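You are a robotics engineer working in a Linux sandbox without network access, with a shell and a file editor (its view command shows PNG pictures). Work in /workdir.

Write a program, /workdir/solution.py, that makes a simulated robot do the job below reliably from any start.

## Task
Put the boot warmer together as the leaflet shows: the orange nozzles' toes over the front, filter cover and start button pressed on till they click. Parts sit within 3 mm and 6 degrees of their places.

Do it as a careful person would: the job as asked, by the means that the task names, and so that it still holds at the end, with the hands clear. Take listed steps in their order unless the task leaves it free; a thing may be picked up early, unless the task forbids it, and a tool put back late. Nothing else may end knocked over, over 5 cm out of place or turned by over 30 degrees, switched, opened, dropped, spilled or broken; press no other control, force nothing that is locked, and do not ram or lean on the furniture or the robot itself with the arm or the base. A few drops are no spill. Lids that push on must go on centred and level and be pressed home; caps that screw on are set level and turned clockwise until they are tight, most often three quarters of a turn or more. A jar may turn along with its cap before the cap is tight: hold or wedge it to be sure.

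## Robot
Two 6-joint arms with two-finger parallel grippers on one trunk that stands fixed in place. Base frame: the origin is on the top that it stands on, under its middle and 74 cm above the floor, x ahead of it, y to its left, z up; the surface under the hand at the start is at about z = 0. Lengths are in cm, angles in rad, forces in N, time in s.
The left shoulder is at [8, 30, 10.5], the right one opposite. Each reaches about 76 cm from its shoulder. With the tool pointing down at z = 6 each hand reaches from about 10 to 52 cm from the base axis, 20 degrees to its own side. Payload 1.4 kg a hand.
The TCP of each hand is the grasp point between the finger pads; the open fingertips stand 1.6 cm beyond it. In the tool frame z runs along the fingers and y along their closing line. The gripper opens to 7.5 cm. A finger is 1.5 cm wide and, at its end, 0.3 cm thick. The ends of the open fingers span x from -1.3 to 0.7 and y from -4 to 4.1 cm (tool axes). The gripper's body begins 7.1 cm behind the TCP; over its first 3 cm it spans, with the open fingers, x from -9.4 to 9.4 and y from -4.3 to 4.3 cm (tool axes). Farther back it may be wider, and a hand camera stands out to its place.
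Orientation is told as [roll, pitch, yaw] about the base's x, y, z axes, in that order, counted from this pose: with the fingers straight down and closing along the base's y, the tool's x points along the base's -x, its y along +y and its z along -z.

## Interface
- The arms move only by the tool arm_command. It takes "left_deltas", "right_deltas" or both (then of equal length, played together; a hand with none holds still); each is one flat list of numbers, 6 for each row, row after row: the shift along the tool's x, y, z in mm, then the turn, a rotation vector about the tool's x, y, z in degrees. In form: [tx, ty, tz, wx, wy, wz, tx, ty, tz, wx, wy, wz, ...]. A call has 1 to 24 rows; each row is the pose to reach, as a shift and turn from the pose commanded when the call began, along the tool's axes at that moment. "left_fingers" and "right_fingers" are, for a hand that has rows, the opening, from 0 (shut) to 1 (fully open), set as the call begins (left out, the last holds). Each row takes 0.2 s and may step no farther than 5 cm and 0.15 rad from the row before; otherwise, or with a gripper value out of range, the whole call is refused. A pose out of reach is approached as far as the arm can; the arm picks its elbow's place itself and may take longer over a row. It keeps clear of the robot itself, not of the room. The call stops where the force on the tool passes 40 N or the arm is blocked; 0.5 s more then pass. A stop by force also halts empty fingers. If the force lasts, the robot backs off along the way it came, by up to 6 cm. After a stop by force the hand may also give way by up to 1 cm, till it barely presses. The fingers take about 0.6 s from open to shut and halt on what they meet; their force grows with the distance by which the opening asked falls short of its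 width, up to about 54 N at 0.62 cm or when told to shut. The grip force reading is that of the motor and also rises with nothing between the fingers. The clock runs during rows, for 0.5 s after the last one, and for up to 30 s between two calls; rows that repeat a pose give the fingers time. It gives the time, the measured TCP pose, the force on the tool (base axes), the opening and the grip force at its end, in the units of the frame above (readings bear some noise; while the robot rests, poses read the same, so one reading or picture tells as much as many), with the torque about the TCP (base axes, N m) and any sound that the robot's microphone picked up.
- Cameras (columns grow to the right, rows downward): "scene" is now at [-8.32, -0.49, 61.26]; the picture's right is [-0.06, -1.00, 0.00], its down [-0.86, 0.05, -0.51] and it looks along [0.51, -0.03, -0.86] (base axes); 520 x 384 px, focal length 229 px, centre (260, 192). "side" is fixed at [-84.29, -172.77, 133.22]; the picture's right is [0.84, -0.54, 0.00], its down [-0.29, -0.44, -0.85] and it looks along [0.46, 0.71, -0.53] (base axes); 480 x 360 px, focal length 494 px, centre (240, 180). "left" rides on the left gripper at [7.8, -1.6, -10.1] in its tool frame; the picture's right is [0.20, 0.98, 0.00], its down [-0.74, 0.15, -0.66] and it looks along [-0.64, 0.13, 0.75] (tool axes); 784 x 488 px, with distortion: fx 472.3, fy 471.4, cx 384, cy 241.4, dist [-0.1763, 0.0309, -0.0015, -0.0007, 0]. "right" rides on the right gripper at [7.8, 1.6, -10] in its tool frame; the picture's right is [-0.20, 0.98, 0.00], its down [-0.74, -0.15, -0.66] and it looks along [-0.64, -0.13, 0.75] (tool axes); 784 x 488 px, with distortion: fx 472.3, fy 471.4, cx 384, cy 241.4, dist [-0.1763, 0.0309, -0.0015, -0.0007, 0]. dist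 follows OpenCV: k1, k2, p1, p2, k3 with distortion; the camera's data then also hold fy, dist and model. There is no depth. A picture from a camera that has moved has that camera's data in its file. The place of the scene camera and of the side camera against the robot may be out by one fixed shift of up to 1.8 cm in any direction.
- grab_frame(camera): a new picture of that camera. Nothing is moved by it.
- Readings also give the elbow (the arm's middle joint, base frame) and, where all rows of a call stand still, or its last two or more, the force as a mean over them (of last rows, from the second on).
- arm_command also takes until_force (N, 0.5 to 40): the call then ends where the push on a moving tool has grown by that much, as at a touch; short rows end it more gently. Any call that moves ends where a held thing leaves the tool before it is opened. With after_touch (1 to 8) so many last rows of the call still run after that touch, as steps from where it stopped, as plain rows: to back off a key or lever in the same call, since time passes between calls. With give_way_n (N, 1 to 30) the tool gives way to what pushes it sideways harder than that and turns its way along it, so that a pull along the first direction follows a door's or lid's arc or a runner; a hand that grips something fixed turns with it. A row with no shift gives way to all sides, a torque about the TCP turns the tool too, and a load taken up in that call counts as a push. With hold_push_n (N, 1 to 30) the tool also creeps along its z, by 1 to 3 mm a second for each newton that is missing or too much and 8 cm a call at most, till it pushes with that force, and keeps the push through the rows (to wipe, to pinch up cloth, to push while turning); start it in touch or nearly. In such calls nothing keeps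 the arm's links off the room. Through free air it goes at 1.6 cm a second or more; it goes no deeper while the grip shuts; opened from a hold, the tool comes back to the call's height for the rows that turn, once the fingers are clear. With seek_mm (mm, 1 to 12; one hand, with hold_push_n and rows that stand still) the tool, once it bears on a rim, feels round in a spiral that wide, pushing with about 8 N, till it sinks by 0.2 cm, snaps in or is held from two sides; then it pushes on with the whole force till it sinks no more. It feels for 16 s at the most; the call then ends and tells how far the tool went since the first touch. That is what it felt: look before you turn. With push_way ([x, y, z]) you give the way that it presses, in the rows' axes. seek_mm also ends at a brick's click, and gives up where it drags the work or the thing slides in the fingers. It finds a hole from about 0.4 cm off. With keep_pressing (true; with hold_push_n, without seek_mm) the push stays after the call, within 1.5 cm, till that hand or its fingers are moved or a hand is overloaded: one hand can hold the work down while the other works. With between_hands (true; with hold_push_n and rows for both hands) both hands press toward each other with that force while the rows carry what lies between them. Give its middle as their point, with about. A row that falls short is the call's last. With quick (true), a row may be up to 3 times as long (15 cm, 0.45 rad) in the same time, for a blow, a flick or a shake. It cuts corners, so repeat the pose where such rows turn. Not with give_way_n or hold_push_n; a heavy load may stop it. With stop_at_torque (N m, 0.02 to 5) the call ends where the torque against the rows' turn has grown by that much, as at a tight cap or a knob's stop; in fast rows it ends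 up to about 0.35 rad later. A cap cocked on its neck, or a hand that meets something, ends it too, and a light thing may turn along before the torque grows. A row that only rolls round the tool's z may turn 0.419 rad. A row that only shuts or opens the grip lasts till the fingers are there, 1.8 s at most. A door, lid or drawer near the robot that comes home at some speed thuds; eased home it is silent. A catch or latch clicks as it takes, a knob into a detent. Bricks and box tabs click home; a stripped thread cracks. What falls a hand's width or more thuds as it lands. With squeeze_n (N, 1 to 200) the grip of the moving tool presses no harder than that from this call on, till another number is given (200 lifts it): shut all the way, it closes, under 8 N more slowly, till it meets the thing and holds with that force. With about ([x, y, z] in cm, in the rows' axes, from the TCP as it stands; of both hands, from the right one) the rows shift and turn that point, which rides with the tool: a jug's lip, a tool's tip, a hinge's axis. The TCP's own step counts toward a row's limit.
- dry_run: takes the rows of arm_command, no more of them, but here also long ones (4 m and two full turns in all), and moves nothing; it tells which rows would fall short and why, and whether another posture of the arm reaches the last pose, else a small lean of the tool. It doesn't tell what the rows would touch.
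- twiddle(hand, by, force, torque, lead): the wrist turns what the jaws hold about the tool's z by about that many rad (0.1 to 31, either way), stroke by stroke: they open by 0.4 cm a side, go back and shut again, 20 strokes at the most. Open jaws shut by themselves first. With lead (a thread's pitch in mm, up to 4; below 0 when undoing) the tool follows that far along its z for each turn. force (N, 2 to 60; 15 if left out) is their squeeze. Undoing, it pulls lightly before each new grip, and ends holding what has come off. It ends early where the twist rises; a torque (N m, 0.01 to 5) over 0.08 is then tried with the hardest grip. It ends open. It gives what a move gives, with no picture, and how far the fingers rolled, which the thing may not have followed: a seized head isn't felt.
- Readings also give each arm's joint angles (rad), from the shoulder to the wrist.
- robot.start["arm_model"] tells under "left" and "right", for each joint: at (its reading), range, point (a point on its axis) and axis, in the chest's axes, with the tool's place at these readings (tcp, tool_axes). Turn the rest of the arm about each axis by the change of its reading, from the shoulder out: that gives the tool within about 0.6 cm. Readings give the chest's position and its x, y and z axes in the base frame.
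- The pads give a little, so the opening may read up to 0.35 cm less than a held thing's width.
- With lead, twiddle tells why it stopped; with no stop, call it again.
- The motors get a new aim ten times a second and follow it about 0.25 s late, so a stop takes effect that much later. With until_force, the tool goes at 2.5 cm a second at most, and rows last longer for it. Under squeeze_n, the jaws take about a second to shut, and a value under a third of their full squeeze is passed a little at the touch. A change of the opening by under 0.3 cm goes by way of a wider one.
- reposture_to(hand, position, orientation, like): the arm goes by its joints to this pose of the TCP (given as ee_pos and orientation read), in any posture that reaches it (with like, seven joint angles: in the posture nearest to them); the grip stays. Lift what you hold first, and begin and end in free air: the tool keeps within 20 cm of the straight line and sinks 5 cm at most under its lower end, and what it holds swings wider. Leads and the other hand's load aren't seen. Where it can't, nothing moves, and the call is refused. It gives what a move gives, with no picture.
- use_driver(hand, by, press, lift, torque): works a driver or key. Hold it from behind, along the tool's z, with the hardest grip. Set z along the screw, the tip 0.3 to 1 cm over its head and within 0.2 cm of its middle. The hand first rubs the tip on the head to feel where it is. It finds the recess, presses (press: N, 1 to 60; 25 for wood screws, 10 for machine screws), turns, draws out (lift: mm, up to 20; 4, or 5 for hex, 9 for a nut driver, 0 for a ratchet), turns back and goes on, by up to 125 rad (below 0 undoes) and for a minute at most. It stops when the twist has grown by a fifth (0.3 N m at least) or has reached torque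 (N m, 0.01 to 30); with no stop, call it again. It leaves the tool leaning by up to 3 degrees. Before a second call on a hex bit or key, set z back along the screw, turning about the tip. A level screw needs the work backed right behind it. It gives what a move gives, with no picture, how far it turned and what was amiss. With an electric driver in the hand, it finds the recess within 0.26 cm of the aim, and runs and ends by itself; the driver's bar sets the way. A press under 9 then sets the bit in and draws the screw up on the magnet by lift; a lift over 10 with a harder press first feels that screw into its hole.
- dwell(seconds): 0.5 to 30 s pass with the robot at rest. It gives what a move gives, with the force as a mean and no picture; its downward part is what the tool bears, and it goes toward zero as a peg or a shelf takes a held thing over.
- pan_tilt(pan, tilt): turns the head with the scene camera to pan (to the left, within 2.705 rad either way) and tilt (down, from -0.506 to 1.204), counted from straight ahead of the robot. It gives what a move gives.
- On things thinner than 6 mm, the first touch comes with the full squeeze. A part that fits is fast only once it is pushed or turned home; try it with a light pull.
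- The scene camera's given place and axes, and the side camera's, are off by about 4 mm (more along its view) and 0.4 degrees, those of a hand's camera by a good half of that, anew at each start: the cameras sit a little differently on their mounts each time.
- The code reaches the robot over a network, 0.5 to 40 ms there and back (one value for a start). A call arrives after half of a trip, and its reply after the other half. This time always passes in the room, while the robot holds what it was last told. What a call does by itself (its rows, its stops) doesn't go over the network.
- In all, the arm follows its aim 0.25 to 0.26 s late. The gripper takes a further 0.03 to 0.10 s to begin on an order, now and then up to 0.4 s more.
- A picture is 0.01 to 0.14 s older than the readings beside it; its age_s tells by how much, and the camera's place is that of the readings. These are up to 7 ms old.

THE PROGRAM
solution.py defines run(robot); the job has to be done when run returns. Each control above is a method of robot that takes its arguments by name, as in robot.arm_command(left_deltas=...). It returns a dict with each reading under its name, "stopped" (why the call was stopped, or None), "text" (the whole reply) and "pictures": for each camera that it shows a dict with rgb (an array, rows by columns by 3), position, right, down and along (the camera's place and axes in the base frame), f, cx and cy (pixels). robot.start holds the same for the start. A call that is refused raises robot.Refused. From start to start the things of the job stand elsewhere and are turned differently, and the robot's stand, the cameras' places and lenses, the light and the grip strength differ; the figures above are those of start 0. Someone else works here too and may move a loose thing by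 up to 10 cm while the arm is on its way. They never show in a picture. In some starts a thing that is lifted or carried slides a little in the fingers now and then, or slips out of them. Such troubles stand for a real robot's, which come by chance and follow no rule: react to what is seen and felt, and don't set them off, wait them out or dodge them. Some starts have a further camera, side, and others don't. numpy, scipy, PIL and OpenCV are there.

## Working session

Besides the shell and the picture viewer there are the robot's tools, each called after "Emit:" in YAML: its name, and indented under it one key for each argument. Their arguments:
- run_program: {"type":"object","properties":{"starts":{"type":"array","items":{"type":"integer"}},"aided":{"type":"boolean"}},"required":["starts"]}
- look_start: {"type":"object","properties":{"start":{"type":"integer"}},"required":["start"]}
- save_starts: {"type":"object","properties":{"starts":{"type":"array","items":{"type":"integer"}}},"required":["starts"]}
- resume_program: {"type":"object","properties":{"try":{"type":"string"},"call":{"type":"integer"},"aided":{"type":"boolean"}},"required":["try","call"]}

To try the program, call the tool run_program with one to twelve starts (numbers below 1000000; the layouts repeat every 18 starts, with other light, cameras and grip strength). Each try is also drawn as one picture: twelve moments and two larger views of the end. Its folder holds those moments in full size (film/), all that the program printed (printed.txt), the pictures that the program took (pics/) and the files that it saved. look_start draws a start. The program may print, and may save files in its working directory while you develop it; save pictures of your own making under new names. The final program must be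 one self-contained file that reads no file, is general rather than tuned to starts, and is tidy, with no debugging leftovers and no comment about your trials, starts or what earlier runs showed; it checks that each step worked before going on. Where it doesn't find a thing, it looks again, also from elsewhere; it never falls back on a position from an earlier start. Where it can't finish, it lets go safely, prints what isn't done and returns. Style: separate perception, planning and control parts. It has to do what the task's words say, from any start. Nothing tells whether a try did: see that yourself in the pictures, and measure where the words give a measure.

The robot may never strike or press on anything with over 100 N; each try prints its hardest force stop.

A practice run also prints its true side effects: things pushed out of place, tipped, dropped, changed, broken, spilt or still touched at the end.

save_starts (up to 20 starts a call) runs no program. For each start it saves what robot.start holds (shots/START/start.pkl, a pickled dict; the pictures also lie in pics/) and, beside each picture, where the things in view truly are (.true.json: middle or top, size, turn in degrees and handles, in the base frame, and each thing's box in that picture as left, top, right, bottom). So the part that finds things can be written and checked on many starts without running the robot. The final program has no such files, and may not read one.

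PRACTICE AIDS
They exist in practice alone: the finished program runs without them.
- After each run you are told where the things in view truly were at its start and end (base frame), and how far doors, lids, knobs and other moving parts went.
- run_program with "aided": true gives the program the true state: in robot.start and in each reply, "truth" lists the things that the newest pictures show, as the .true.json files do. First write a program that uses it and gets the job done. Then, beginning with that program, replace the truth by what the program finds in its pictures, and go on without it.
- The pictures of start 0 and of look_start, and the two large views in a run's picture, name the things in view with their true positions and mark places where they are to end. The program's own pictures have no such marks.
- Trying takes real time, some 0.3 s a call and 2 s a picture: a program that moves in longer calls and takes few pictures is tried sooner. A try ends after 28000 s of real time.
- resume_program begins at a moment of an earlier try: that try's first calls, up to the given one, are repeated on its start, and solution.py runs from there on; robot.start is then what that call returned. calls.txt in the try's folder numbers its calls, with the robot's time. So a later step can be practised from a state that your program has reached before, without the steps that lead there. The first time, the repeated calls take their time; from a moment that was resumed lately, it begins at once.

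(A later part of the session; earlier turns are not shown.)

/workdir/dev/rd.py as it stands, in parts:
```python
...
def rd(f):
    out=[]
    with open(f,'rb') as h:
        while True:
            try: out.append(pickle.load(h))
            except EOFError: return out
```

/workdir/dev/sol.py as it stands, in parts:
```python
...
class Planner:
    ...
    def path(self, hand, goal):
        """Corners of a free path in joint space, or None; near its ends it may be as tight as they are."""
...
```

```bash
cd /workdir; cat src/50_control.py src/60_job.py dev/dbg.py dev/rd.py
```

```text
# ======================================================================================
# Control
# ======================================================================================

class Setback(Exception):
    """Something did not go as planned; the job looks again and goes on from what it finds."""


class Arm:
    """Moves one hand to true poses and keeps its estimate up to date."""

    ROWS_PER_CALL, LONGEST_ROW, WIDEST_ROW = 24, 3.5, 0.12

    def __init__(self, robot, hand, planner):
        self.robot, self.hand, self.planner, self.name = robot, hand, planner, hand.name
        self.aim = hand.read_pose
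        self.reply = robot.start

    def send(self, aims, opening=None, **options):
        """Runs rows given as poses of the kind that the motors read; tells whether all of them ran."""
        if opening is not None:
            options[self.name + "_fingers"] = float(np.clip(opening / FULL_OPENING, 0, 1))
        for first in range(0, len(aims), self.ROWS_PER_CALL):
            chunk = np.array(aims[first:first + self.ROWS_PER_CALL])
            rows = to_twist(inverse(self.aim) @ chunk) * np.repeat([10, 1 / DEG], 3)
            self.reply = self.robot.arm_command(**{self.name + "_deltas": rows.ravel().tolist()}, **options)
            self.hand.update(self.hand.pose_in(self.reply))
            self.hand.opening = self.reply[self.name + "_opening"]
            self.aim = self.hand.read_pose if self.reply["stopped"] else chunk[-1]
            dbg.moved(self, len(chunk), options)  #dbg
            if self.reply["stopped"]:
                return False
        return True

    def run(self, aims, opening=None):
        if not self.send(aims, opening):
            raise Setback(f"the {self.name} arm was stopped: {self.reply['stopped']}")

    def rows_to(self, aim, step):
        change = to_twist(inverse(self.aim) @ aim)
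        count = int(max(norm(change[:3]) / step, norm(change[3:]) / (0.05 * step))) + 1
        return list(between(self.aim, aim, np.arange(1, count + 1) / count))

    def aim_for(self, goal):
        """The aim that brings the tool to a true pose if the arm goes on trailing its aim as it does now."""
        wanted = self.hand.kinematics.tool(self.hand.joints(goal))
        if np.isnan(wanted).any():
            raise Setback(f"the {self.name} arm cannot reach that far")
        return wanted @ inverse(self.hand.read_pose) @ self.aim

    def glide(self, goal, step=1.2, opening=None):
        """Moves the tool straight to a true pose."""
        rows = self.rows_to(self.aim_for(goal), step)
        self.run(rows + rows[-1:], opening)

    def error(self, goal, point=np.zeros(3)):
        """Distance of a point of the tool from where it should be, and the tool's angle from its goal."""
        now = self.hand.pose()
        return norm(carry(goal, point) - carry(now, point)), norm(to_twist(inverse(now) @ goal)[3:])

    def settle(self, goal, tolerance, point=np.zeros(3)):
        """Repeats a move until the joints' friction has left a point of the tool within the tolerance."""
        for _ in range(6):
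            distance, angle = self.error(goal, point)
            if distance < tolerance and angle < 0.8 * DEG + tolerance / 10:
                break
            self.glide(goal)

    def travel(self, goal, opening=None):
        """Follows a free path to joint angles, the slower the tighter it is."""
        corners = self.planner.path(self.hand, goal)
        if corners is None:
            raise Setback(f"the {self.name} arm finds no free path")
        q = np.vstack([self.planner.segment(*pair, step=0.25) for pair in zip(corners, corners[1:])])
        tools = self.hand.kinematics.tool(q)
        steps = np.repeat(np.clip(self.planner.clearance_now(self.hand, q[::6]), 0.8, self.LONGEST_ROW), 6)[1:len(q)]
        changes = to_twist(inverse(tools[:-1]) @ tools[1:])
        progress = np.cumsum(np.maximum(norm(changes[:, :3]), norm(changes[:, 3:]) * self.LONGEST_ROW / self.WIDEST_ROW) / steps)
        marks = np.linspace(0, progress[-1], int(progress[-1]) + 2)[1:]
        rows = list(tools[1:][np.minimum(np.searchsorted(progress, marks), len(progress) - 1)])
        self.aim = self.hand.read_pose
        self.run(rows + rows[-1:], opening)

    def grip(self, opening, **options):
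        self.send([self.aim] * 3, opening, **options)

    def lag(self):
        """How far the aim lies below the tool."""
        return self.hand.read_pose[2, 3] - self.aim[2, 3]


class Job:
    """Finds the parts and puts them together, checking each step."""

    PARKED = np.array([-0.45, -0.6, 1.8, 0.5, np.pi / 2, 0.0])
    SQUEEZE = 35

    def __init__(self, robot):
        self.robot = robot
        self.world = World(robot.start)
        self.planner = Planner(self.world)
        self.arms = {hand: Arm(robot, hand, self.planner) for hand in self.world.hands}
        self.steps = leaflet_steps()
        self.failures = []
        dbg.start(self)  #dbg

    @property
    def base(self):
        return self.world.all_of(BASE)[0]

    def sight(self, camera):
        reply = self.robot.grab_frame(camera=camera.name)
        dbg.frame(reply)  #dbg
        return self.world.sight(camera, reply["pictures"][camera.name])

    def look(self, camera, slacks=None):
        """Takes a picture and refines what it shows; things with a slack may have moved by that much."""
        slacks = slacks or {}
        sight = self.sight(camera)
        bodies = [body for body in self.world.bodies if not body.lost and body.kind is not LEAFLET]
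        eye = camera.pose()[:3, 3]
        matches = {body: self.world.track(sight, body, slacks.get(body))
                   for body in sorted(bodies, key=lambda body: -body.shape.radius / norm(body.middle() - eye))}
        dbg.looked(self, sight)  #dbg
        return sight, matches

    def rise(self, arm):
        """First move, before anything is known: up and back from the table."""
        start = arm.hand.read_pose
        outward = unit((start[:3, 3] - arm.hand.kinematics.origin) * [1, 1, 0])
        arm.run(arm.rows_to(shift(z=2.5) @ start, 1.5))
        high = shift(*arm.hand.kinematics.origin[:2], 26) @ shift(*33 * outward) @ hand_pose(np.arctan2(*outward[1::-1]), 40 * DEG)
        arm.run(arm.rows_to(high, 2.0))

    def park(self, arm):
        if norm(arm.hand.q - self.PARKED) > 0.15:
            arm.travel(self.PARKED)

    def survey(self):
        for arm in self.arms.values():
            self.rise(arm)
            self.park(arm)
        sight = self.sight(self.world.scene_camera)
        self.world.discover(sight)
        dbg.looked(self, sight)  #dbg

    def calibrate(self, arm):
        """Learns an arm's errors from a few views of the base."""
        for number, (distance, side, tilt) in enumerate(((34, 0, 30), (26, 45, 20), (26, -45, 40))):
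            q = self.planner.viewpoint(arm.hand, self.base.middle(), distance, side * DEG, tilt * DEG, 5.0)
            if q is not None:
                arm.travel(q)
                sight, _ = self.look(arm.hand.camera)
                self.world.see_fingers(sight)
        self.park(arm)

    def pick(self, transfer):
        arm, body, grasp, hand = self.arms[transfer.hand], transfer.body, transfer.grasp, transfer.hand
        arm.travel(hand.joints(transfer.pick_pose() @ shift(z=-STANDOFF)), grasp.wide)
        for back in (2.5, 0.0):
            self.look(hand.camera, {body: body.sliding(1.0, 8)})
            arm.glide(transfer.pick_pose() @ shift(z=-back))
        arm.settle(transfer.pick_pose(), 0.1)
        arm.grip(0, squeeze_n=self.SQUEEZE)
        slip = to_twist(inverse(hand.pose()) @ transfer.pick_pose()) * [1, 0, 1, 0, 1, 0]
        local = from_twist(slip) @ inverse(grasp.tool)
        body.attach(hand, local, reframe(spreads((0.3, 0.1, 0.3), (1.5, 3, 1.5)), inverse(local)))
        hand.held = body
        arm.glide(shift(z=LIFT) @ hand.pose())

    def slipping(self, body):
        return reframe(spreads((0.5, 0.05, 0.5), (0.5, 6, 0.5)), inverse(body.local))

    def place(self, transfer):
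        arm, body, slot, hand = self.arms[transfer.hand], transfer.body, transfer.slot, transfer.hand
        facing = inverse(self.planner.seat(slot)) @ transfer.goal if slot else None

        def tool_at(height):
            seat = self.planner.seat(slot) @ turn("z", yaw_of(facing)) if slot else transfer.goal
            return shift(z=height) @ seat @ inverse(body.local)

        depth = slot.depth if slot else 0.5
        arm.travel(hand.joints(tool_at(depth + HOVER)))
        self.look(hand.camera, {body: self.slipping(body)})
        arm.glide(tool_at(depth + 0.6))
        arm.settle(tool_at(depth + 0.6), 0.08, body.local[:3, 3])
        self.look(hand.camera)
        arm.settle(tool_at(depth + 0.5), 0.05, body.local[:3, 3])
        low = slot.drop if slot else 0.0
        for height in np.linspace(depth + 0.5, low - 0.2, 5)[1:]:
            arm.glide(tool_at(height), 0.4)
            dbg.log("  offset", np.round(to_twist(inverse(tool_at(0) @ body.local) @ body.pose()) * [1, 1, 1, 57, 57, 57], 2))  #dbg
        if slot and slot.clicks:
            before = arm.aim
            for push in np.arange(0.4, 3.0, 0.4):
                arm.send([shift(z=-push) @ before] * 2)
                if "click" in arm.reply["text"]:
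                    break
            arm.run(arm.rows_to(before, 1.0))
        arm.grip(transfer.grasp.loose)
        hand.held = None
        if slot:
            body.attach(self.base, inverse(self.base.pose()) @ tool_at(0) @ body.local, spreads(0.1, 1.0))
            slot.part = body
        else:
            body.set_down(transfer.goal, 0.4, 3)
        self.base.loosen(self.base.sliding(0.2, 0.7))
        arm.glide(hand.pose() @ shift(z=-STANDOFF))
        self.look(hand.camera, {body: spreads((0.3, 0.3, 0.8), 4)})

    def do_step(self, slots):
        while open_slots := [slot for slot in slots if slot.part is None]:
            self.look(self.world.scene_camera)
            loose = [body for body in self.world.bodies if body.parent is None]
            slot = self.planner.hardest_slot(open_slots, loose)
            transfer = self.planner.transfer([body for body in loose if body.kind is slot.kind], slot, lambda *_: 0)
            dbg.transfer(transfer)  #dbg
            self.pick(transfer)
            self.place(transfer)
            self.park(self.arms[transfer.hand])

    def run(self):
        self.survey()
        for arm in self.arms.values():
            self.calibrate(arm)
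        for slots in self.steps:
            self.do_step(slots)


def run(robot):
    Job(robot).run()
import numpy as np, cv2, pickle, time, os
from scipy.spatial.transform import Rotation as Rot
LOG=[None]; CAND=[]; TRACK=[]; ST=dict(n=0,calls=0,truth=None,t0=time.time(),job=None,data=None)
np.set_printoptions(suppress=True,linewidth=200)
SAVE=os.environ.get('NOSAVE') is None
def log(*a):
    if LOG[0] is None: LOG[0]=open('log.txt','w')
    print(*a,file=LOG[0],flush=True)
def start(job): ST['job']=job
def candidate(kind,level,match,colour,merit): CAND.append((kind.name,level,match.support,match.shown,colour,merit))
def name(b): return b.kind.name.split()[0 if b.kind.name.split()[0] not in('filter','start','drip') else 1][:5] if hasattr(b,'kind') else 'fing'
def tracked(sight,body,match):
    if match: TRACK.append(f'{name(body)}:{match.support:.2f}/{match.shown:.1f}')
def frame(reply): ST['truth']=reply.get('truth'); ST['calls']+=1; ST['data']=reply['pictures']
def tw(T): return np.r_[T[:3,3],np.degrees(Rot.from_matrix(T[:3,:3]).as_rotvec())]
def moved(arm,n,opt):
    ST['calls']+=1; r=arm.reply; h=arm.name; H=arm.hand
    ex={k:v for k,v in r.items() if not k.startswith(('left_','right_','chest','head')) and k not in('text','pictures','truth','time','stopped')}
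    d=H.read_pose[:3,3]-arm.aim[:3,3]; a=np.degrees(Rot.from_matrix(H.read_pose[:3,:3]@arm.aim[:3,:3].T).as_rotvec())
    log(f"#{ST['calls']} {r['time']:.0f} {h[0]} n{n}",np.round(H.pose()[:3,3],2),'lag',np.round(d,2),np.round(a,1),'F',np.round(r[h+'_wrist_force']).astype(int),f"o{r[h+'_opening']} g{r[h+'_grip_force']:.0f}",{k.split('_')[-1]:(round(v,2) if isinstance(v,float) else v) for k,v in opt.items()} or '',r['stopped'] or '',ex or '')
    with open('moves.pkl','ab') as f: pickle.dump(dict(h=h,aim=arm.aim,read=H.read_pose,r={k:v for k,v in r.items() if k!='pictures'},n=n,opt=opt,call=ST['calls']),f)
def transfer(T):
    if T is None: log('TRANSFER none'); return
    log(f"TRANSFER {T.body.kind.name} {T.hand.name} at {np.round(T.body.pose()[:3,3],1)} -> {'slot' if T.slot else 'table'} {np.round(T.goal[:3,3],1)} tilt {np.degrees(np.arctan2(np.hypot(*T.grasp.tool[:2,2]),-T.grasp.tool[2,2])):.0f} wide {T.grasp.wide:.1f} cost {T.cost:.1f} real {time.time()-ST['t0']:.0f}s")
NAME={'boot warmer base':'base','drip pan':'drip pan','long grey tube':'grey tube','short black tube':'black tube','orange boot nozzle':'orange nozzle','teal glove nozzle':'teal nozzle','air filter':'air filter','cedar cartridge':'cedar cartridge','filter cover':'filter cover','start button':'start button'}
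def looked(job,sight):
    W=job.world; out=[]
    T=ST['truth']
    if isinstance(T,dict): T=T.get('things')
    for t in T or []:
        c=[b for b in W.bodies if b.kind.name==NAME.get(t['name'])]
        if c:
            b=min(c,key=lambda b:np.linalg.norm(b.middle()-t['centre'])); d=b.middle()-t['centre']
            if b.parent in W.hands or b.kind.name=='base' or np.linalg.norm(d)>1.5: out.append(f"{name(b)}{np.round(d,2)}t{t.get('tilt')}/{np.degrees(np.arccos(min(1,b.pose()[2,2]))):.1f}")
    log(f"#{ST['calls']} LOOK {ST['n']} {sight.camera.name}",' '.join(TRACK),'| err' if out else '',*out); TRACK.clear()
    if SAVE:
        os.makedirs('ov',exist_ok=True); cv2.imwrite(f"ov/{ST['n']:03d}.jpg",overlay(sight,scale=2 if sight.camera.name=='scene' else 1.5),[1,85])
        with open('looks.pkl','ab') as f: pickle.dump(dict(n=ST['n'],call=ST['calls'],cam=sight.camera.name,eye=sight.camera.pose(),truth=T,bodies=[(b.kind.name,b.pose(),b.lost) for b in W.bodies],hands=[(h.q.copy(),h.errors.copy(),h.opening,h.pose(),h.camera.local) for h in W.hands]),f)
    ST['n']+=1
def overlay(sight,things=None,scale=2,gamma=0.7):
    pic=sight.picture; inv=np.linalg.inv
    im=cv2.resize(((pic.rgb[...,::-1]/255.)**gamma*255).astype('uint8'),None,fx=scale,fy=scale,interpolation=cv2.INTER_CUBIC)
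    eye=sight.camera.pose()
    if things is None: things=[b for b in sight.world.bodies if not b.lost]+(sight.camera.parent.fingers() if sight.camera.name!='scene' else [])
    for b in things:
        P=inv(eye)@b.pose(); sm,_=sight.outline(b.shape,P,sight.screens(b))
        if len(sm)<2: continue
        u,n,L=sight.trace(b.shape,P,sm); o,c=pic.nearest_edges(u,n,b.shape.shade[sm],1.2)
        for p,a,g in zip(u,o,c): cv2.circle(im,tuple(np.round((p*scale+(scale-1)/2)*4).astype(int)),4,(0,255,0) if g>0.014 and abs(a)<1.1 else (0,0,255),-1,cv2.LINE_AA,2)
    return im[::-1,::-1].copy() if pic.lens.any() else im
import pickle
def rd(f):
    out=[]
    with open(f,'rb') as h:
        while True:
            try: out.append(pickle.load(h))
            except EOFError: return out
```

```bash
cd /workdir; ls runs; ls runs/008_start12; grep -n TRANSFER runs/008_start12/log.txt; cat runs/008_start12/printed.txt | tail -40 | cut -c1-400
```

```text
002_start7
003_start7
004_start7
005_start7
006_start7
007_start7
008_start12
calls.txt
film
film.png
log.txt
looks.pkl
moves.pkl
ov
pics
printed.txt
solution.py
23:TRANSFER drip pan left at [37.7 37.1  0. ] -> slot [39.1 16.5  5. ] tilt 10 wide 7.5 cost 1.7 real 38s
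58:TRANSFER air filter left at [25.2 -3.5  0. ] -> slot [30.1 25.6  5.4] tilt 20 wide 5.3 cost 0.0 real 73s
97:TRANSFER cedar cartridge left at [14.6 16.3  0. ] -> slot [30.3 21.1  5.4] tilt 20 wide 4.6 cost 0.1 real 108s
132:TRANSFER filter cover right at [ 33.8 -21.6  -0. ] -> slot [30.3 23.5  5. ] tilt 50 wide 7.5 cost 0.4 real 139s
181:TRANSFER start button left at [39.3 55.4  0. ] -> slot [30.   6.9  5. ] tilt 10 wide 4.9 cost 0.0 real 197s
222:TRANSFER grey tube left at [47.9 10.4 -0. ] -> slot [39.2 20.   5.3] tilt 20 wide 6.2 cost 0.0 real 256s
260:TRANSFER grey tube left at [51.9 45.3 -0. ] -> slot [39.3 27.2  5.3] tilt 30 wide 6.2 cost 0.1 real 299s
301:TRANSFER grey tube left at [42.2 -3.1  0. ] -> slot [39.2 12.8  5.3] tilt 30 wide 6.2 cost 0.1 real 343s
342:TRANSFER grey tube left at [58.  56.2 -0. ] -> slot [39.1  5.6  5.3] tilt 50 wide 6.2 cost 0.6 real 389s
379:TRANSFER teal nozzle left at [32.7 47.  -0. ] -> slot [39.3 20.1 14. ] tilt 30 wide 6.2 cost 0.1 real 433s
413:TRANSFER teal nozzle right at [33.2 -4.1 -0. ] -> slot [39.1 12.9 14. ] tilt 50 wide 6.2 cost 0.4 real 474s
448:TRANSFER black tube left at [13.9 -3.6 -0. ] -> slot [39.3 27.4 14. ] tilt 30 wide 6.2 cost 0.1 real 516s
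481:TRANSFER black tube left at [49.2 23.9  0. ] -> slot [39.3  5.7 14. ] tilt 30 wide 6.2 cost 1.4 real 563s
521:TRANSFER orange nozzle right at [ 40.6 -13.   -0. ] -> table [ 35.1 -17.4   0. ] tilt 15 wide 5.7 cost 4.0 real 619s
562:TRANSFER orange nozzle left at [ 35.2 -17.4   0. ] -> slot [39.3 27.4 19.5] tilt 40 wide 7.5 cost 0.8 real 665s
598:TRANSFER orange nozzle left at [19.6 39.1 -0. ] -> table [25.9 49.1  0. ] tilt 15 wide 5.7 cost 4.4 real 713s
632:TRANSFER orange nozzle left at [25.8 49.1 -0. ] -> slot [39.4  5.9 19.5] tilt 40 wide 7.5 cost 1.0 real 756s
```

```bash
cd /workdir; python3 - <<'E'
import sys; sys.path.insert(0,'dev')
from rd import rd
M=rd('runs/008_start12/moves.pkl')
print(len(M)); 
r=M[200]['r']
for k,v in r.items():
    if k!='truth': print(k, repr(v)[:900])
import collections
c=collections.Counter(k for m in M for k in m['r']); print(c)
E
```

```text
470
stopped None
text "time: 330.3\nleft_ee_pos: [39.6, 27.1, 13.48]\nleft_orientation: [-0.05, -0.428, 0.065]\nleft_wrist_force: [7.0, -1.5, 3.4]\nleft_torque: [0.13, 0.11, -0.03]\nleft_opening: 3.92\nleft_grip_force: 31.1\nleft_joint angles: [0.072, 0.016, 0.0, 1.785, 0.909, 1.576, 0.124]\nleft_elbow: [8.41, 29.81, 36.92]\nright_ee_pos: [33.9, -43.46, 39.68]\nright_orientation: [-0.023, -1.447, -0.424]\nright_wrist_force: [-0.3, 0.0, -0.1]\nright_torque: [-0.04, 0.01, 0.01]\nright_opening: 6.62\nright_grip_force: 0.0\nright_joint angles: [-0.45, -0.597, 0.0, 1.785, 0.506, 1.567, -0.003]\nright_elbow: [-5.6, -24.41, 32.3]\nleft joints allow a turn about the tool's z of: [2.269, -1.92]\nchest position: [0.01, 0.01, 10.51]\nchest axes: [[1.0, 0.0, 0.0], [0.0, 1.0, 0.0], [0.0, 0.0, 1.0]]\nhead pan, tilt: [0.171, 1.014]"
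time 330.3
left_ee_pos [39.6, 27.1, 13.48]
left_orientation [-0.05, -0.428, 0.065]
left_wrist_force [7.0, -1.5, 3.4]
left_torque [0.13, 0.11, -0.03]
left_opening 3.92
left_grip_force 31.1
left_joint angles [0.072, 0.016, 0.0, 1.785, 0.909, 1.576, 0.124]
left_elbow [8.41, 29.81, 36.92]
right_ee_pos [33.9, -43.46, 39.68]
right_orientation [-0.023, -1.447, -0.424]
right_wrist_force [-0.3, 0.0, -0.1]
right_torque [-0.04, 0.01, 0.01]
right_opening 6.62
right_grip_force 0.0
right_joint angles [-0.45, -0.597, 0.0, 1.785, 0.506, 1.567, -0.003]
right_elbow [-5.6, -24.41, 32.3]
left joints allow a turn about the tool's z of [2.269, -1.92]
chest position [0.01, 0.01, 10.51]
chest axes [[1.0, 0.0, 0.0], [0.0, 1.0, 0.0], [0.0, 0.0, 1.0]]
head pan, tilt [0.171, 1.014]
Counter({'stopped': 470, 'text': 470, 'time': 470, 'left_ee_pos': 470, 'left_orientation': 470, 'left_wrist_force': 470, 'left_torque': 470, 'left_opening': 470, 'left_grip_force': 470, 'left_joint angles': 470, 'left_elbow': 470, 'right_ee_pos': 470, 'right_orientation': 470, 'right_wrist_force': 470, 'right_torque': 470, 'right_opening': 470, 'right_grip_force': 470, 'right_joint angles': 470, 'right_elbow': 470, 'chest position': 470, 'chest axes': 470, 'head pan, tilt': 470, 'truth': 470, "left joints allow a turn about the tool's z of": 371, "right joints allow a turn about the tool's z of": 99, 'left_mean force': 34, 'right_mean force': 34})
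```

```bash
cd /workdir; sed -n 132,262p runs/008_start12/log.txt | sed 's/{"left joints.*//; s/{"right joints.*//' | cut -c1-230; cat runs/008_start12/printed.txt | head -20
```

```text
TRANSFER filter cover right at [ 33.8 -21.6  -0. ] -> slot [30.3 23.5  5. ] tilt 50 wide 7.5 cost 0.4 real 139s
#117 166 r n13 [ 29.01 -23.38   6.24] lag [-0.06 -0.41 -0.24] [-0.3  0.  -0.1] F [-1  0  1] o7.51 g0 {'fingers': 1.0}
#118 LOOK 26 right base:0.69/0.1 cover:0.59/1.0 pan:0.95/0.1 orang:0.80/0.8 grey:0.90/0.9 teal:0.98/0.9 grey:0.81/0.6 | err base[ 0.04  0.03 -0.16]t0/0.1
#119 168 r n5 [ 31.89 -21.93   3.76] lag [-0.15 -0.31 -0.33] [-0.6  0.1  0. ] F [-1 -2  1] o7.51 g0
#120 LOOK 27 right base:0.64/0.1 cover:0.70/1.0 pan:0.84/0.1 orang:0.80/0.6 grey:0.90/0.6 teal:0.98/0.4 grey:0.70/0.5 | err base[ 0.04  0.   -0.17]t0/0.1
#121 170 r n4 [ 33.86 -21.46   2.24] lag [-0.08 -0.25 -0.37] [-0.7  0.2  0. ] F [-1 -1  2] o7.51 g0
#122 170 r n2 [ 33.92 -21.51   2.32] lag [ 0.08 -0.26 -0.36] [-0.6  0.1  0.1] F [1 1 0] o7.51 g0
#123 171 r n2 [ 33.84 -21.49   2.55] lag [ 0.16 -0.25 -0.1 ] [-0.4 -0.4  0.1] F [1 1 0] o7.51 g0
#124 172 r n2 [ 33.78 -21.51   2.32] lag [ 0.17 -0.24 -0.08] [-0.3 -0.5 -0.1] F [ 0 -1 -3] o7.51 g0
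#125 174 r n3 [ 33.71 -21.53   2.22] lag [ 0.1  -0.26 -0.18] [-0.3 -0.4 -0.1] F [ 0  0 -1] o5.25 g32 {'n': 35, 'fingers': 0.0}
#126 176 r n4 [ 33.57 -21.6    5.36] lag [-0.04 -0.34 -0.55] [-0.6  0.3 -0.2] F [ 0  0 -2] o5.25 g31
#127 180 r n20 [30.49 23.24 13.42] lag [ 0.21 -0.18  0.63] [ 0.1 -0.9 -0.3] F [-2 -4 -2] o5.25 g31
#128 LOOK 28 right base:0.85/0.2 pan:0.88/0.3 cover:0.69/1.0 cedar:0.92/0.2 air:0.82/0.6 orang:0.87/0.8 grey:0.82/0.9 teal:0.73/0.2 grey:0.78/0.5 butto:0.45/0.4 | err base[ 0.02 -0.01 -0.16]t0/0.1 cover[-0.13  0.09 -0.3 ]t2/3.0
#129 182 r n4 [30.25 23.49 10.15] lag [ 0.08 -0.15 -0.26] [-1.  -0.2 -0.1] F [2 4 0] o5.25 g31
#130 183 r n2 [30.36 23.57 11.13] lag [ 0.11  0.   -0.19] [-0.8 -0.1 -0.1] F [0 2 0] o5.25 g31
#131 184 r n2 [30.23 23.48 11.08] lag [ 0.02  0.07 -0.18] [-0.7 -0.  -0.1] F [2 2 0] o5.25 g31
#132 185 r n2 [30.27 23.37 10.95] lag [-0.03  0.03 -0.31] [-0.8  0.2 -0.1] F [1 2 0] o5.25 g31
#133 186 r n2 [30.25 23.31 11.08] lag [-0.11 -0.07 -0.31] [-0.7  0.3 -0.2] F [1 2 0] o5.25 g31
#134 187 r n2 [30.32 23.41 11.57] lag [-0.11 -0.09  0.2 ] [-0.4 -0.1  0.1] F [5 8 1] o5.25 g31
#135 188 r n2 [30.35 23.42 11.37] lag [-0.08 -0.08  0.5 ] [-0.  -0.4  0.4] F [0 0 0] o5.25 g32
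#136 LOOK 29 right base:0.74/0.3 pan:0.63/0.3 cover:0.79/1.0 cedar:0.78/0.6 orang:0.82/0.8 grey:0.77/0.7 grey:0.85/0.5 butto:0.43/0.2 | err base[ 0.02 -0.01 -0.16]t0/0.1 cover[-0.08 -0.   -0.35]t4/0.5
#137 189 r n2 [30.28 23.5  11.  ] lag [-0.19  0.01  0.51] [-0.3 -0.4  0.2] F [0 1 1] o5.25 g31
#138 190 r n2 [30.39 23.43 10.92] lag [-0.13  0.03  0.4 ] [-0.4 -0.5  0. ] F [1 1 0] o5.25 g32
#139 191 r n2 [30.35 23.38 10.84] lag [-0.1   0.01  0.2 ] [-0.6 -0.4 -0. ] F [-1  0  0] o5.25 g31
#140 192 r n2 [30.32 23.38 10.67] lag [-0.1  -0.02 -0.16] [-0.7 -0.3 -0.1] F [ 1  2 -1] o5.25 g31
#141 193 r n2 [30.34 23.37 10.8 ] lag [-0.08 -0.06 -0.39] [-0.8 -0.3 -0.1] F [ 0 -1 -1] o5.25 g31
#142 194 r n2 [30.34 23.33 11.06] lag [-0.05 -0.15 -0.38] [-0.8 -0.2 -0.1] F [ 0  1 -2] o5.25 g31
#143 195 r n4 [30.3  23.5  10.76] lag [-0.07 -0.07  0.31] [-0.3 -0.4  0.1] F [1 1 1] o5.25 g31
  offset [ 0.11  0.    3.31 -0.18 -0.47  0.13]
#144 197 r n6 [30.3  23.49  9.45] lag [-0.08  0.01  0.63] [ 0.1 -0.5  0.3] F [0 0 1] o5.25 g31
  offset [ 0.09  0.    2.01 -0.11 -0.36  0.16]
#145 198 r n5 [30.51 23.89  9.39] lag [0.11 0.45 1.87] [ 2.1 -1.4  0.1] F [0 1 3] o5.25 g31
  offset [ 0.56 -0.24  1.95 -0.87 -2.   -0.09]
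#146 200 r n7 [30.48 23.95  9.21] lag [0.31 1.02 3.85] [ 4.6 -2.3  0.4] F [ 0 -1  5] o5.22 g31
  offset [ 0.64 -0.2   1.76 -0.87 -2.47  0.24]
#147 201 r n2 [30.48 24.03  9.03] lag [0.31 1.1  4.08] [ 4.7 -2.3  0.4] F [ 0 -1  5] o5.25 g31
#148 202 r n2 [30.54 24.1   8.87] lag [0.36 1.17 4.32] [ 5.  -2.4  0.4] F [ 0 -1  6] o5.25 g32
#149 203 r n2 [30.55 24.2   8.63] lag [0.37 1.27 4.49] [ 5.2 -2.4  0.4] F [ 0 -1  6] o5.25 g31
#150 204 r n2 [30.48 24.36  8.58] lag [0.29 1.43 4.84] [ 5.7 -2.6  0.6] F [-2 -4  6] o5.25 g32
#151 205 r n2 [30.52 24.49  8.56] lag [0.33 1.56 5.23] [ 6.3 -2.7  0.7] F [ 0 -2  7] o5.25 g31
#152 206 r n2 [30.56 24.61  8.52] lag [0.36 1.68 5.6 ] [ 6.9 -2.8  0.7] F [-2 -2  9] o5.25 g31
#153 207 r n2 [30.59 24.66  8.49] lag [0.39 1.72 5.97] [ 7.3 -2.8  1. ] F [ 0 -4 10] o5.25 g31
#154 208 r n3 [30.26 24.04  8.46] lag [0.07 1.12 3.1 ] [ 4.6 -1.8  1. ] F [-2 -2 -1] o5.25 g31
#155 209 r n3 [30.06 23.21  6.7 ] lag [-0.13  0.34  1.29] [ 1.4 -0.5  0.7] F [ 0 -1  0] o6.62 g0 {'fingers': 0.88}
#156 211 r n7 [30.26 18.03  9.58] lag [0.1  0.35 0.22] [ 0.2 -0.4 -0.1] F [-1 -2 -1] o6.62 g0
#157 LOOK 30 right base:0.90/0.2 pan:0.85/0.4 cover:0.82/1.0 black:0.90/0.4 orang:0.88/1.0 grey:0.85/0.6 | err base[ 0.02 -0.02 -0.16]t0/0.1
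#158 217 r n24 [ 43.   -33.85  35.28] lag [0.1  0.09 0.27] [-0.2 -0.3  0.7] F [4 0 5] o6.62 g0
#159 219 r n5 [ 33.94 -43.09  38.89] lag [0.03 0.11 0.5 ] [-0.4 -0.3  0.5] F [0 0 1] o6.62 g0
#160 LOOK 31 scene base:0.88/0.7 pan:0.90/0.8 cover:0.90/1.0 grey:0.94/1.0 black:0.90/1.0 grey:0.92/0.9 orang:0.95/1.0 orang:0.87/1.0 grey:0.94/1.0 teal:0.99/1.0 grey:0.87/1.0 black:0.90/0.9 teal:0.99/1.0 butto:1.00/1.0 | err base
TRANSFER start button left at [39.3 55.4  0. ] -> slot [30.   6.9  5. ] tilt 10 wide 4.9 cost 0.0 real 197s
#161 222 l n13 [38.67 54.67  8.76] lag [ 0.53 -0.12  0.39] [-0.1 -1.2 -0.1] F [-4 -2 -1] o4.96 g0 {'fingers': 0.66}
#162 LOOK 32 left grey:0.97/0.5 butto:0.94/1.0 | err base[ 0.01 -0.   -0.16]t0/0.1
#163 224 l n5 [38.66 55.02  4.67] lag [ 0.54 -0.28  0.64] [-0.3 -1.4 -0.4] F [0 0 1] o4.96 g0
#164 LOOK 33 left grey:0.99/0.2 butto:0.92/1.0 | err base[-0.04 -0.   -0.17]t0/0.1
#165 226 l n4 [39.   55.34  1.93] lag [ 0.64 -0.3   0.6 ] [-0.3 -1.2 -0.5] F [0 1 0] o4.96 g0
#166 228 l n3 [38.86 55.35  1.57] lag [ 0.51 -0.29  0.25] [-0.3 -1.  -0.3] F [1 1 2] o2.7 g32 {'n': 35, 'fingers': 0.0}
#167 229 l n4 [38.75 55.42  4.61] lag [ 0.41 -0.23 -0.2 ] [-0.5 -0.7 -0.2] F [ 0  0 -2] o2.7 g32
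#168 235 l n24 [29.91  7.16  9.84] lag [ 0.14  0.05 -0.11] [ 0.1  0.  -0.2] F [ 1 -2  1] o2.7 g32
#169 LOOK 34 left base:0.83/0.2 pan:0.83/0.4 grey:0.98/0.3 grey:0.96/0.7 teal:0.97/0.6 butto:0.94/0.4 | err base[-0.05  0.01 -0.17]t0/0.1 butto[-0.24  0.21  0.21]t0/0.5
#170 236 l n3 [29.63  7.14  8.31] lag [0.02 0.09 0.29] [-0.2 -0.  -0. ] F [0 1 0] o2.7 g32
#171 237 l n2 [29.74  7.16  7.91] lag [-0.05  0.16  0.28] [-0.   0.1  0.2] F [0 0 0] o2.7 g32
#172 238 l n2 [29.74  7.15  7.91] lag [-0.12  0.22  0.27] [0.1 0.2 0.3] F [-1  2  0] o2.7 g32
#173 239 l n2 [29.82  7.07  7.85] lag [-0.12  0.2   0.19] [0.4 0.3 0.2] F [0 1 0] o2.7 g33
#174 240 l n2 [29.81  7.05  7.86] lag [-0.13  0.16  0.12] [0.5 0.2 0.1] F [ 0  2 -1] o2.7 g32
#175 LOOK 35 left base:0.84/0.2 pan:0.87/0.3 grey:0.94/0.2 grey:0.95/0.6 teal:0.95/0.3 butto:1.00/0.4 | err base[-0.05  0.02 -0.17]t0/0.1 butto[-0.21  0.13  0.13]t1/0.2
#176 241 l n2 [29.88  7.04  7.75] lag [0.03 0.09 0.05] [0.5 0.2 0.3] F [ 2 -1  1] o2.7 g32
#177 242 l n2 [29.84  7.05  7.84] lag [0.08 0.04 0.04] [0.5 0.1 0.4] F [ 1 -1  0] o2.7 g32
#178 243 l n2 [29.83  7.05  7.84] lag [ 0.11 -0.01  0.03] [0.5 0.1 0.2] F [0 1 0] o2.7 g32
#179 244 l n2 [29.8   7.09  7.82] lag [ 0.11 -0.02  0.01] [0.5 0.2 0.1] F [-2  0  0] o2.7 g32
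#180 245 l n2 [29.82  7.09  7.73] lag [ 0.15 -0.03  0.29] [ 0.5  0.2 -0. ] F [ 0 -1  1] o2.7 g33
  offset [ 0.03  0.01  1.28  0.01  0.01 -0.15]
#181 246 l n3 [29.8   7.12  7.62] lag [ 0.16 -0.01  0.85] [ 0.  -0.4 -0.2] F [ 2 -2  4] o2.7 g32
  offset [ 0.01  0.01  1.18  0.04 -0.67 -0.17]
#182 247 l n4 [29.79  7.1   7.58] lag [ 0.18 -0.01  1.76] [-0.5 -1.1 -0.1] F [ 2 -2 10] o2.7 g33
  offset [ 0.02  0.    1.14  0.14 -0.9   0.06]
#183 249 l n5 [29.87  6.98  7.43] lag [ 0.29 -0.15  2.9 ] [-1.6 -2.1  0. ] F [ 3 -2 16] o2.7 g32
  offset [ 0.18 -0.03  0.99 -0.07 -1.48  0.12]
#184 250 l n2 [29.9   6.93  7.3 ] lag [ 0.32 -0.2   3.16] [-1.8 -2.4  0. ] F [ 0  0 14] o2.7 g31
#185 251 l n2 [30.02  6.79  6.95] lag [ 0.44 -0.34  3.19] [-2.2 -2.8  0. ] F [ 0  1 14] o2.7 g32
#186 252 l n2 [30.06  6.77  6.87] lag [ 0.48 -0.36  3.51] [-2.2 -2.6  0.1] F [-1  0 18] o2.7 g32
#187 252 l n2 [30.04  6.78  6.85] lag [ 0.47 -0.35  3.89] [-2.2 -2.8  0.1] F [ 0  0 21] o2.7 g32
#188 253 l n2 [30.02  6.79  6.84] lag [ 0.45 -0.34  4.26] [-2.6 -3.2  0.2] F [-3  1 23] o2.7 g32
#189 254 l n2 [30.    6.83  6.84] lag [ 0.43 -0.3   4.65] [-2.7 -3.3  0.1] F [-2  2 24] o2.7 g32
#190 255 l n2 [30.    6.86  6.79] lag [ 0.43 -0.27  5.  ] [-2.8 -3.4  0.1] F [-3  2 26] o2.7 g32
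#191 256 l n3 [30.02  6.85  6.91] lag [ 0.45 -0.28  2.35] [-2.2 -2.6  0.1] F [-7  6  9] o2.7 g32
#192 258 l n3 [30.01  6.87  6.57] lag [ 0.43 -0.26  2.04] [-1.5 -1.8  0.1] F [ 0  0 11] o4.07 g0 {'fingers': 0.54}
#193 260 l n7 [28.78  8.08 10.65] lag [ 0.05  0.11 -0.17] [0.4 0.3 0.1] F [-1  1 -1] o4.11 g0
#194 LOOK 36 left base:0.84/0.2 pan:0.86/0.4 cover:0.75/0.0 grey:0.99/0.4 grey:0.96/0.3 teal:1.00/0.1 butto:0.68/1.0 | err base[-0.04  0.03 -0.17]t0/0.1
#195 264 l n17 [31.92 43.96 41.12] lag [ 0.02 -0.02  0.07] [0.1 0.1 0.3] F [ 0 -4 -4] o4.11 g0
#196 LOOK 37 scene base:0.89/0.7 pan:0.89/0.9 cover:0.91/1.0 grey:0.93/1.0 black:0.90/1.0 grey:0.93/0.9 orang:0.94/1.0 orang:0.86/1.0 grey:0.94/1.0 teal:0.99/1.0 grey:0.88/1.0 black:0.90/0.9 teal:0.99/1.0 butto:0.62/1.0 | err base
TRANSFER grey tube left at [47.9 10.4 -0. ] -> slot [39.2 20.   5.3] tilt 20 wide 6.2 cost 0.0 real 256s
#197 270 l n16 [45.68 11.1  13.17] lag [-0.14  0.07  0.72] [-0.3 -1.  -0.3] F [-2  1 -1] o6.18 g0 {'fingers': 0.82}
#198 LOOK 38 left grey:0.86/0.9 grey:0.96/0.2 black:0.85/0.9 | err base[-0.01  0.02 -0.17]t0/0.1
#199 272 l n5 [47.13 10.6   8.63] lag [-0.07  0.11  0.7 ] [ 0.1 -0.7 -0.5] F [-13   5  -5] o6.18 g0
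#200 LOOK 39 left base:0.99/0.1 pan:1.00/0.0 grey:0.87/0.9 grey:0.97/0.1 black:0.93/0.6 | err base[ 0.01  0.02 -0.17]t0/0.1
#201 274 l n4 [47.96 10.1   6.35] lag [-0.03 -0.13  0.8 ] [-0.2 -0.7 -0.5] F [0 1 1] o6.18 g0
#202 275 l n2 [47.92 10.19  6.23] lag [-0.08 -0.27  0.74] [-0.1 -0.7 -0.5] F [0 0 0] o6.18 g0
#203 276 l n2 [47.96 10.27  6.25] lag [-0.09 -0.33  0.68] [-0.  -0.6 -0.3] F [ 1 -1  1] o6.18 g0
#204 278 l n3 [47.93 10.36  6.  ] lag [-0.12 -0.23  0.45] [ 0.1 -0.5 -0.2] F [-2  1  0] o3.81 g33 {'n': 35, 'fingers': 0.0}
#205 279 l n4 [47.73 10.5   9.13] lag [-0.32 -0.09  0.12] [ 0.3  0.  -0.1] F [ 9 -5  1] o3.81 g32
#206 281 l n8 [39.71 20.01 15.66] lag [ 0.51  0.02 -0.03] [-0.1 -0.6 -0. ] F [ 2 -1  0] o3.81 g33
#207 LOOK 40 left base:0.91/0.3 pan:0.97/0.2 grey:0.87/0.8 grey:1.00/0.1 black:0.94/0.5 grey:1.00/0.2 | err base[ 0.    0.02 -0.17]t0/0.1 grey[-0.15  0.1   0.02]t1/1.1
#208 283 l n3 [38.88 20.16 13.79] lag [0.15 0.17 0.09] [-0.2  0.  -0.2] F [2 0 1] o3.81 g33
#209 284 l n2 [39.13 19.93 13.75] lag [0.04 0.11 0.13] [-0.5 -0.  -0.5] F [-1  0 -1] o3.81 g33
#210 285 l n2 [39.15 19.96 13.7 ] lag [-0.06  0.09  0.13] [-0.2 -0.2 -0.3] F [-2  0 -2] o3.81 g33
#211 286 l n2 [39.24 19.99 13.62] lag [-0.06  0.09  0.04] [-0.3 -0.2 -0.3] F [-2  1 -2] o3.81 g33
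#212 287 l n2 [39.44 19.93 13.82] lag [0.13 0.03 0.14] [-0.4 -0.5 -0.2] F [-3  0 -2] o3.81 g32
#213 288 l n2 [39.32 20.   13.69] lag [0.19 0.04 0.13] [-0.4 -0.4 -0.2] F [-6  2 -5] o3.81 g32
#214 LOOK 41 left base:0.88/0.3 pan:0.94/0.3 grey:0.88/0.8 grey:1.00/0.1 black:0.97/0.4 grey:1.00/0.2 | err base[ 0.01  0.02 -0.17]t0/0.1 grey[-0.04  0.11  0.05]t0/0.2
#215 289 l n2 [39.21 19.95 13.48] lag [ 0.19 -0.05  0.02] [-0.5 -0.2 -0.1] F [ 1 -1  1] o3.81 g33
#216 290 l n2 [39.22 19.97 13.49] lag [ 0.15 -0.07 -0.09] [-0.5  0.1 -0. ] F [ 1 -1  0] o3.81 g33
#217 291 l n2 [39.17 19.98 13.56] lag [ 0.06 -0.08 -0.12] [-0.3  0.1 -0. ] F [2 0 0] o3.81 g32
#218 292 l n2 [39.2  20.04 13.57] lag [ 0.01 -0.03 -0.15] [-0.3  0.1 -0. ] F [-1  1 -1] o3.81 g33
#219 293 l n2 [39.2  20.03 13.58] lag [-0.05  0.01 -0.18] [-0.2 -0.1  0. ] F [-1  0 -2] o3.81 g33
#220 294 l n2 [39.41 20.05 13.87] lag [0.1  0.05 0.08] [-0.5 -0.3  0.1] F [-2  0 -2] o3.81 g33
#221 295 l n4 [39.26 20.03 13.02] lag [0.1  0.08 0.16] [-0.3 -0.3 -0.1] F [1 1 1] o3.81 g33
  offset [-0.02  0.05  1.82  0.16  0.12 -0.11]
#222 296 l n3 [39.22 19.95 12.44] lag [0.06 0.04 0.3 ] [-0.3 -0.2 -0.4] F [-4  1 -2] o3.81 g33
  offset [-0.04 -0.06  1.24 -0.04  0.13 -0.29]
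#223 297 l n3 [39.25 20.01 11.58] lag [0.05 0.06 0.23] [-0.4 -0.1 -0.4] F [1 0 0] o3.81 g32
  offset [-0.03  0.01  0.38 -0.05  0.08 -0.  ]
#224 298 l n3 [39.27 19.98 11.33] lag [0.07 0.05 0.56] [-0.4 -0.1 -0.2] F [2 0 4] o3.81 g33
  offset [ 0.02 -0.01  0.13 -0.06 -0.02  0.12]
#225 300 l n3 [39.17 20.02 10.97] lag [-0.04  0.08  0.2 ] [-0.4 -0.1 -0.2] F [2 0 2] o5.33 g0 {'fingers': 0.7}
#226 302 l n7 [37.2  20.52 16.8 ] lag [ 0.1   0.02 -0.09] [-0.5 -0.3 -0.4] F [ 0  0 -1] o5.33 g0
#227 LOOK 42 left base:0.92/0.3 pan:0.96/0.4 grey:0.87/0.9 grey:0.97/0.3 black:0.92/0.5 grey:0.96/0.6 | err base[-0.01  0.01 -0.17]t0/0.1
#228 306 l n16 [31.76 43.92 41.06] lag [-0.19 -0.07  0.03] [-0.1  0.2  0.6] F [1 0 2] o5.33 g0
#229 LOOK 43 scene base:0.88/0.6 pan:0.90/0.8 cover:0.91/1.0 grey:0.83/1.0 grey:0.93/1.0 black:0.90/1.0 orang:0.94/1.0 orang:0.87/1.0 grey:0.94/1.0 teal:0.99/1.0 grey:0.88/1.0 black:0.82/0.4 teal:0.99/1.0 butto:0.64/1.0 | err base
TRANSFER grey tube left at [51.9 45.3 -0. ] -> slot [39.3 27.2  5.3] tilt 30 wide 6.2 cost 0.1 real 299s
#230 310 l n11 [48.81 44.64 12.37] lag [0.08 0.12 0.44] [ 0.2 -0.6  0.1] F [-2 -1  0] o6.22 g0 {'fingers': 0.82}
#231 LOOK 44 left grey:0.82/0.8 grey:0.99/0.3 | err base[ 0.02 -0.   -0.17]t0/0.1
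```

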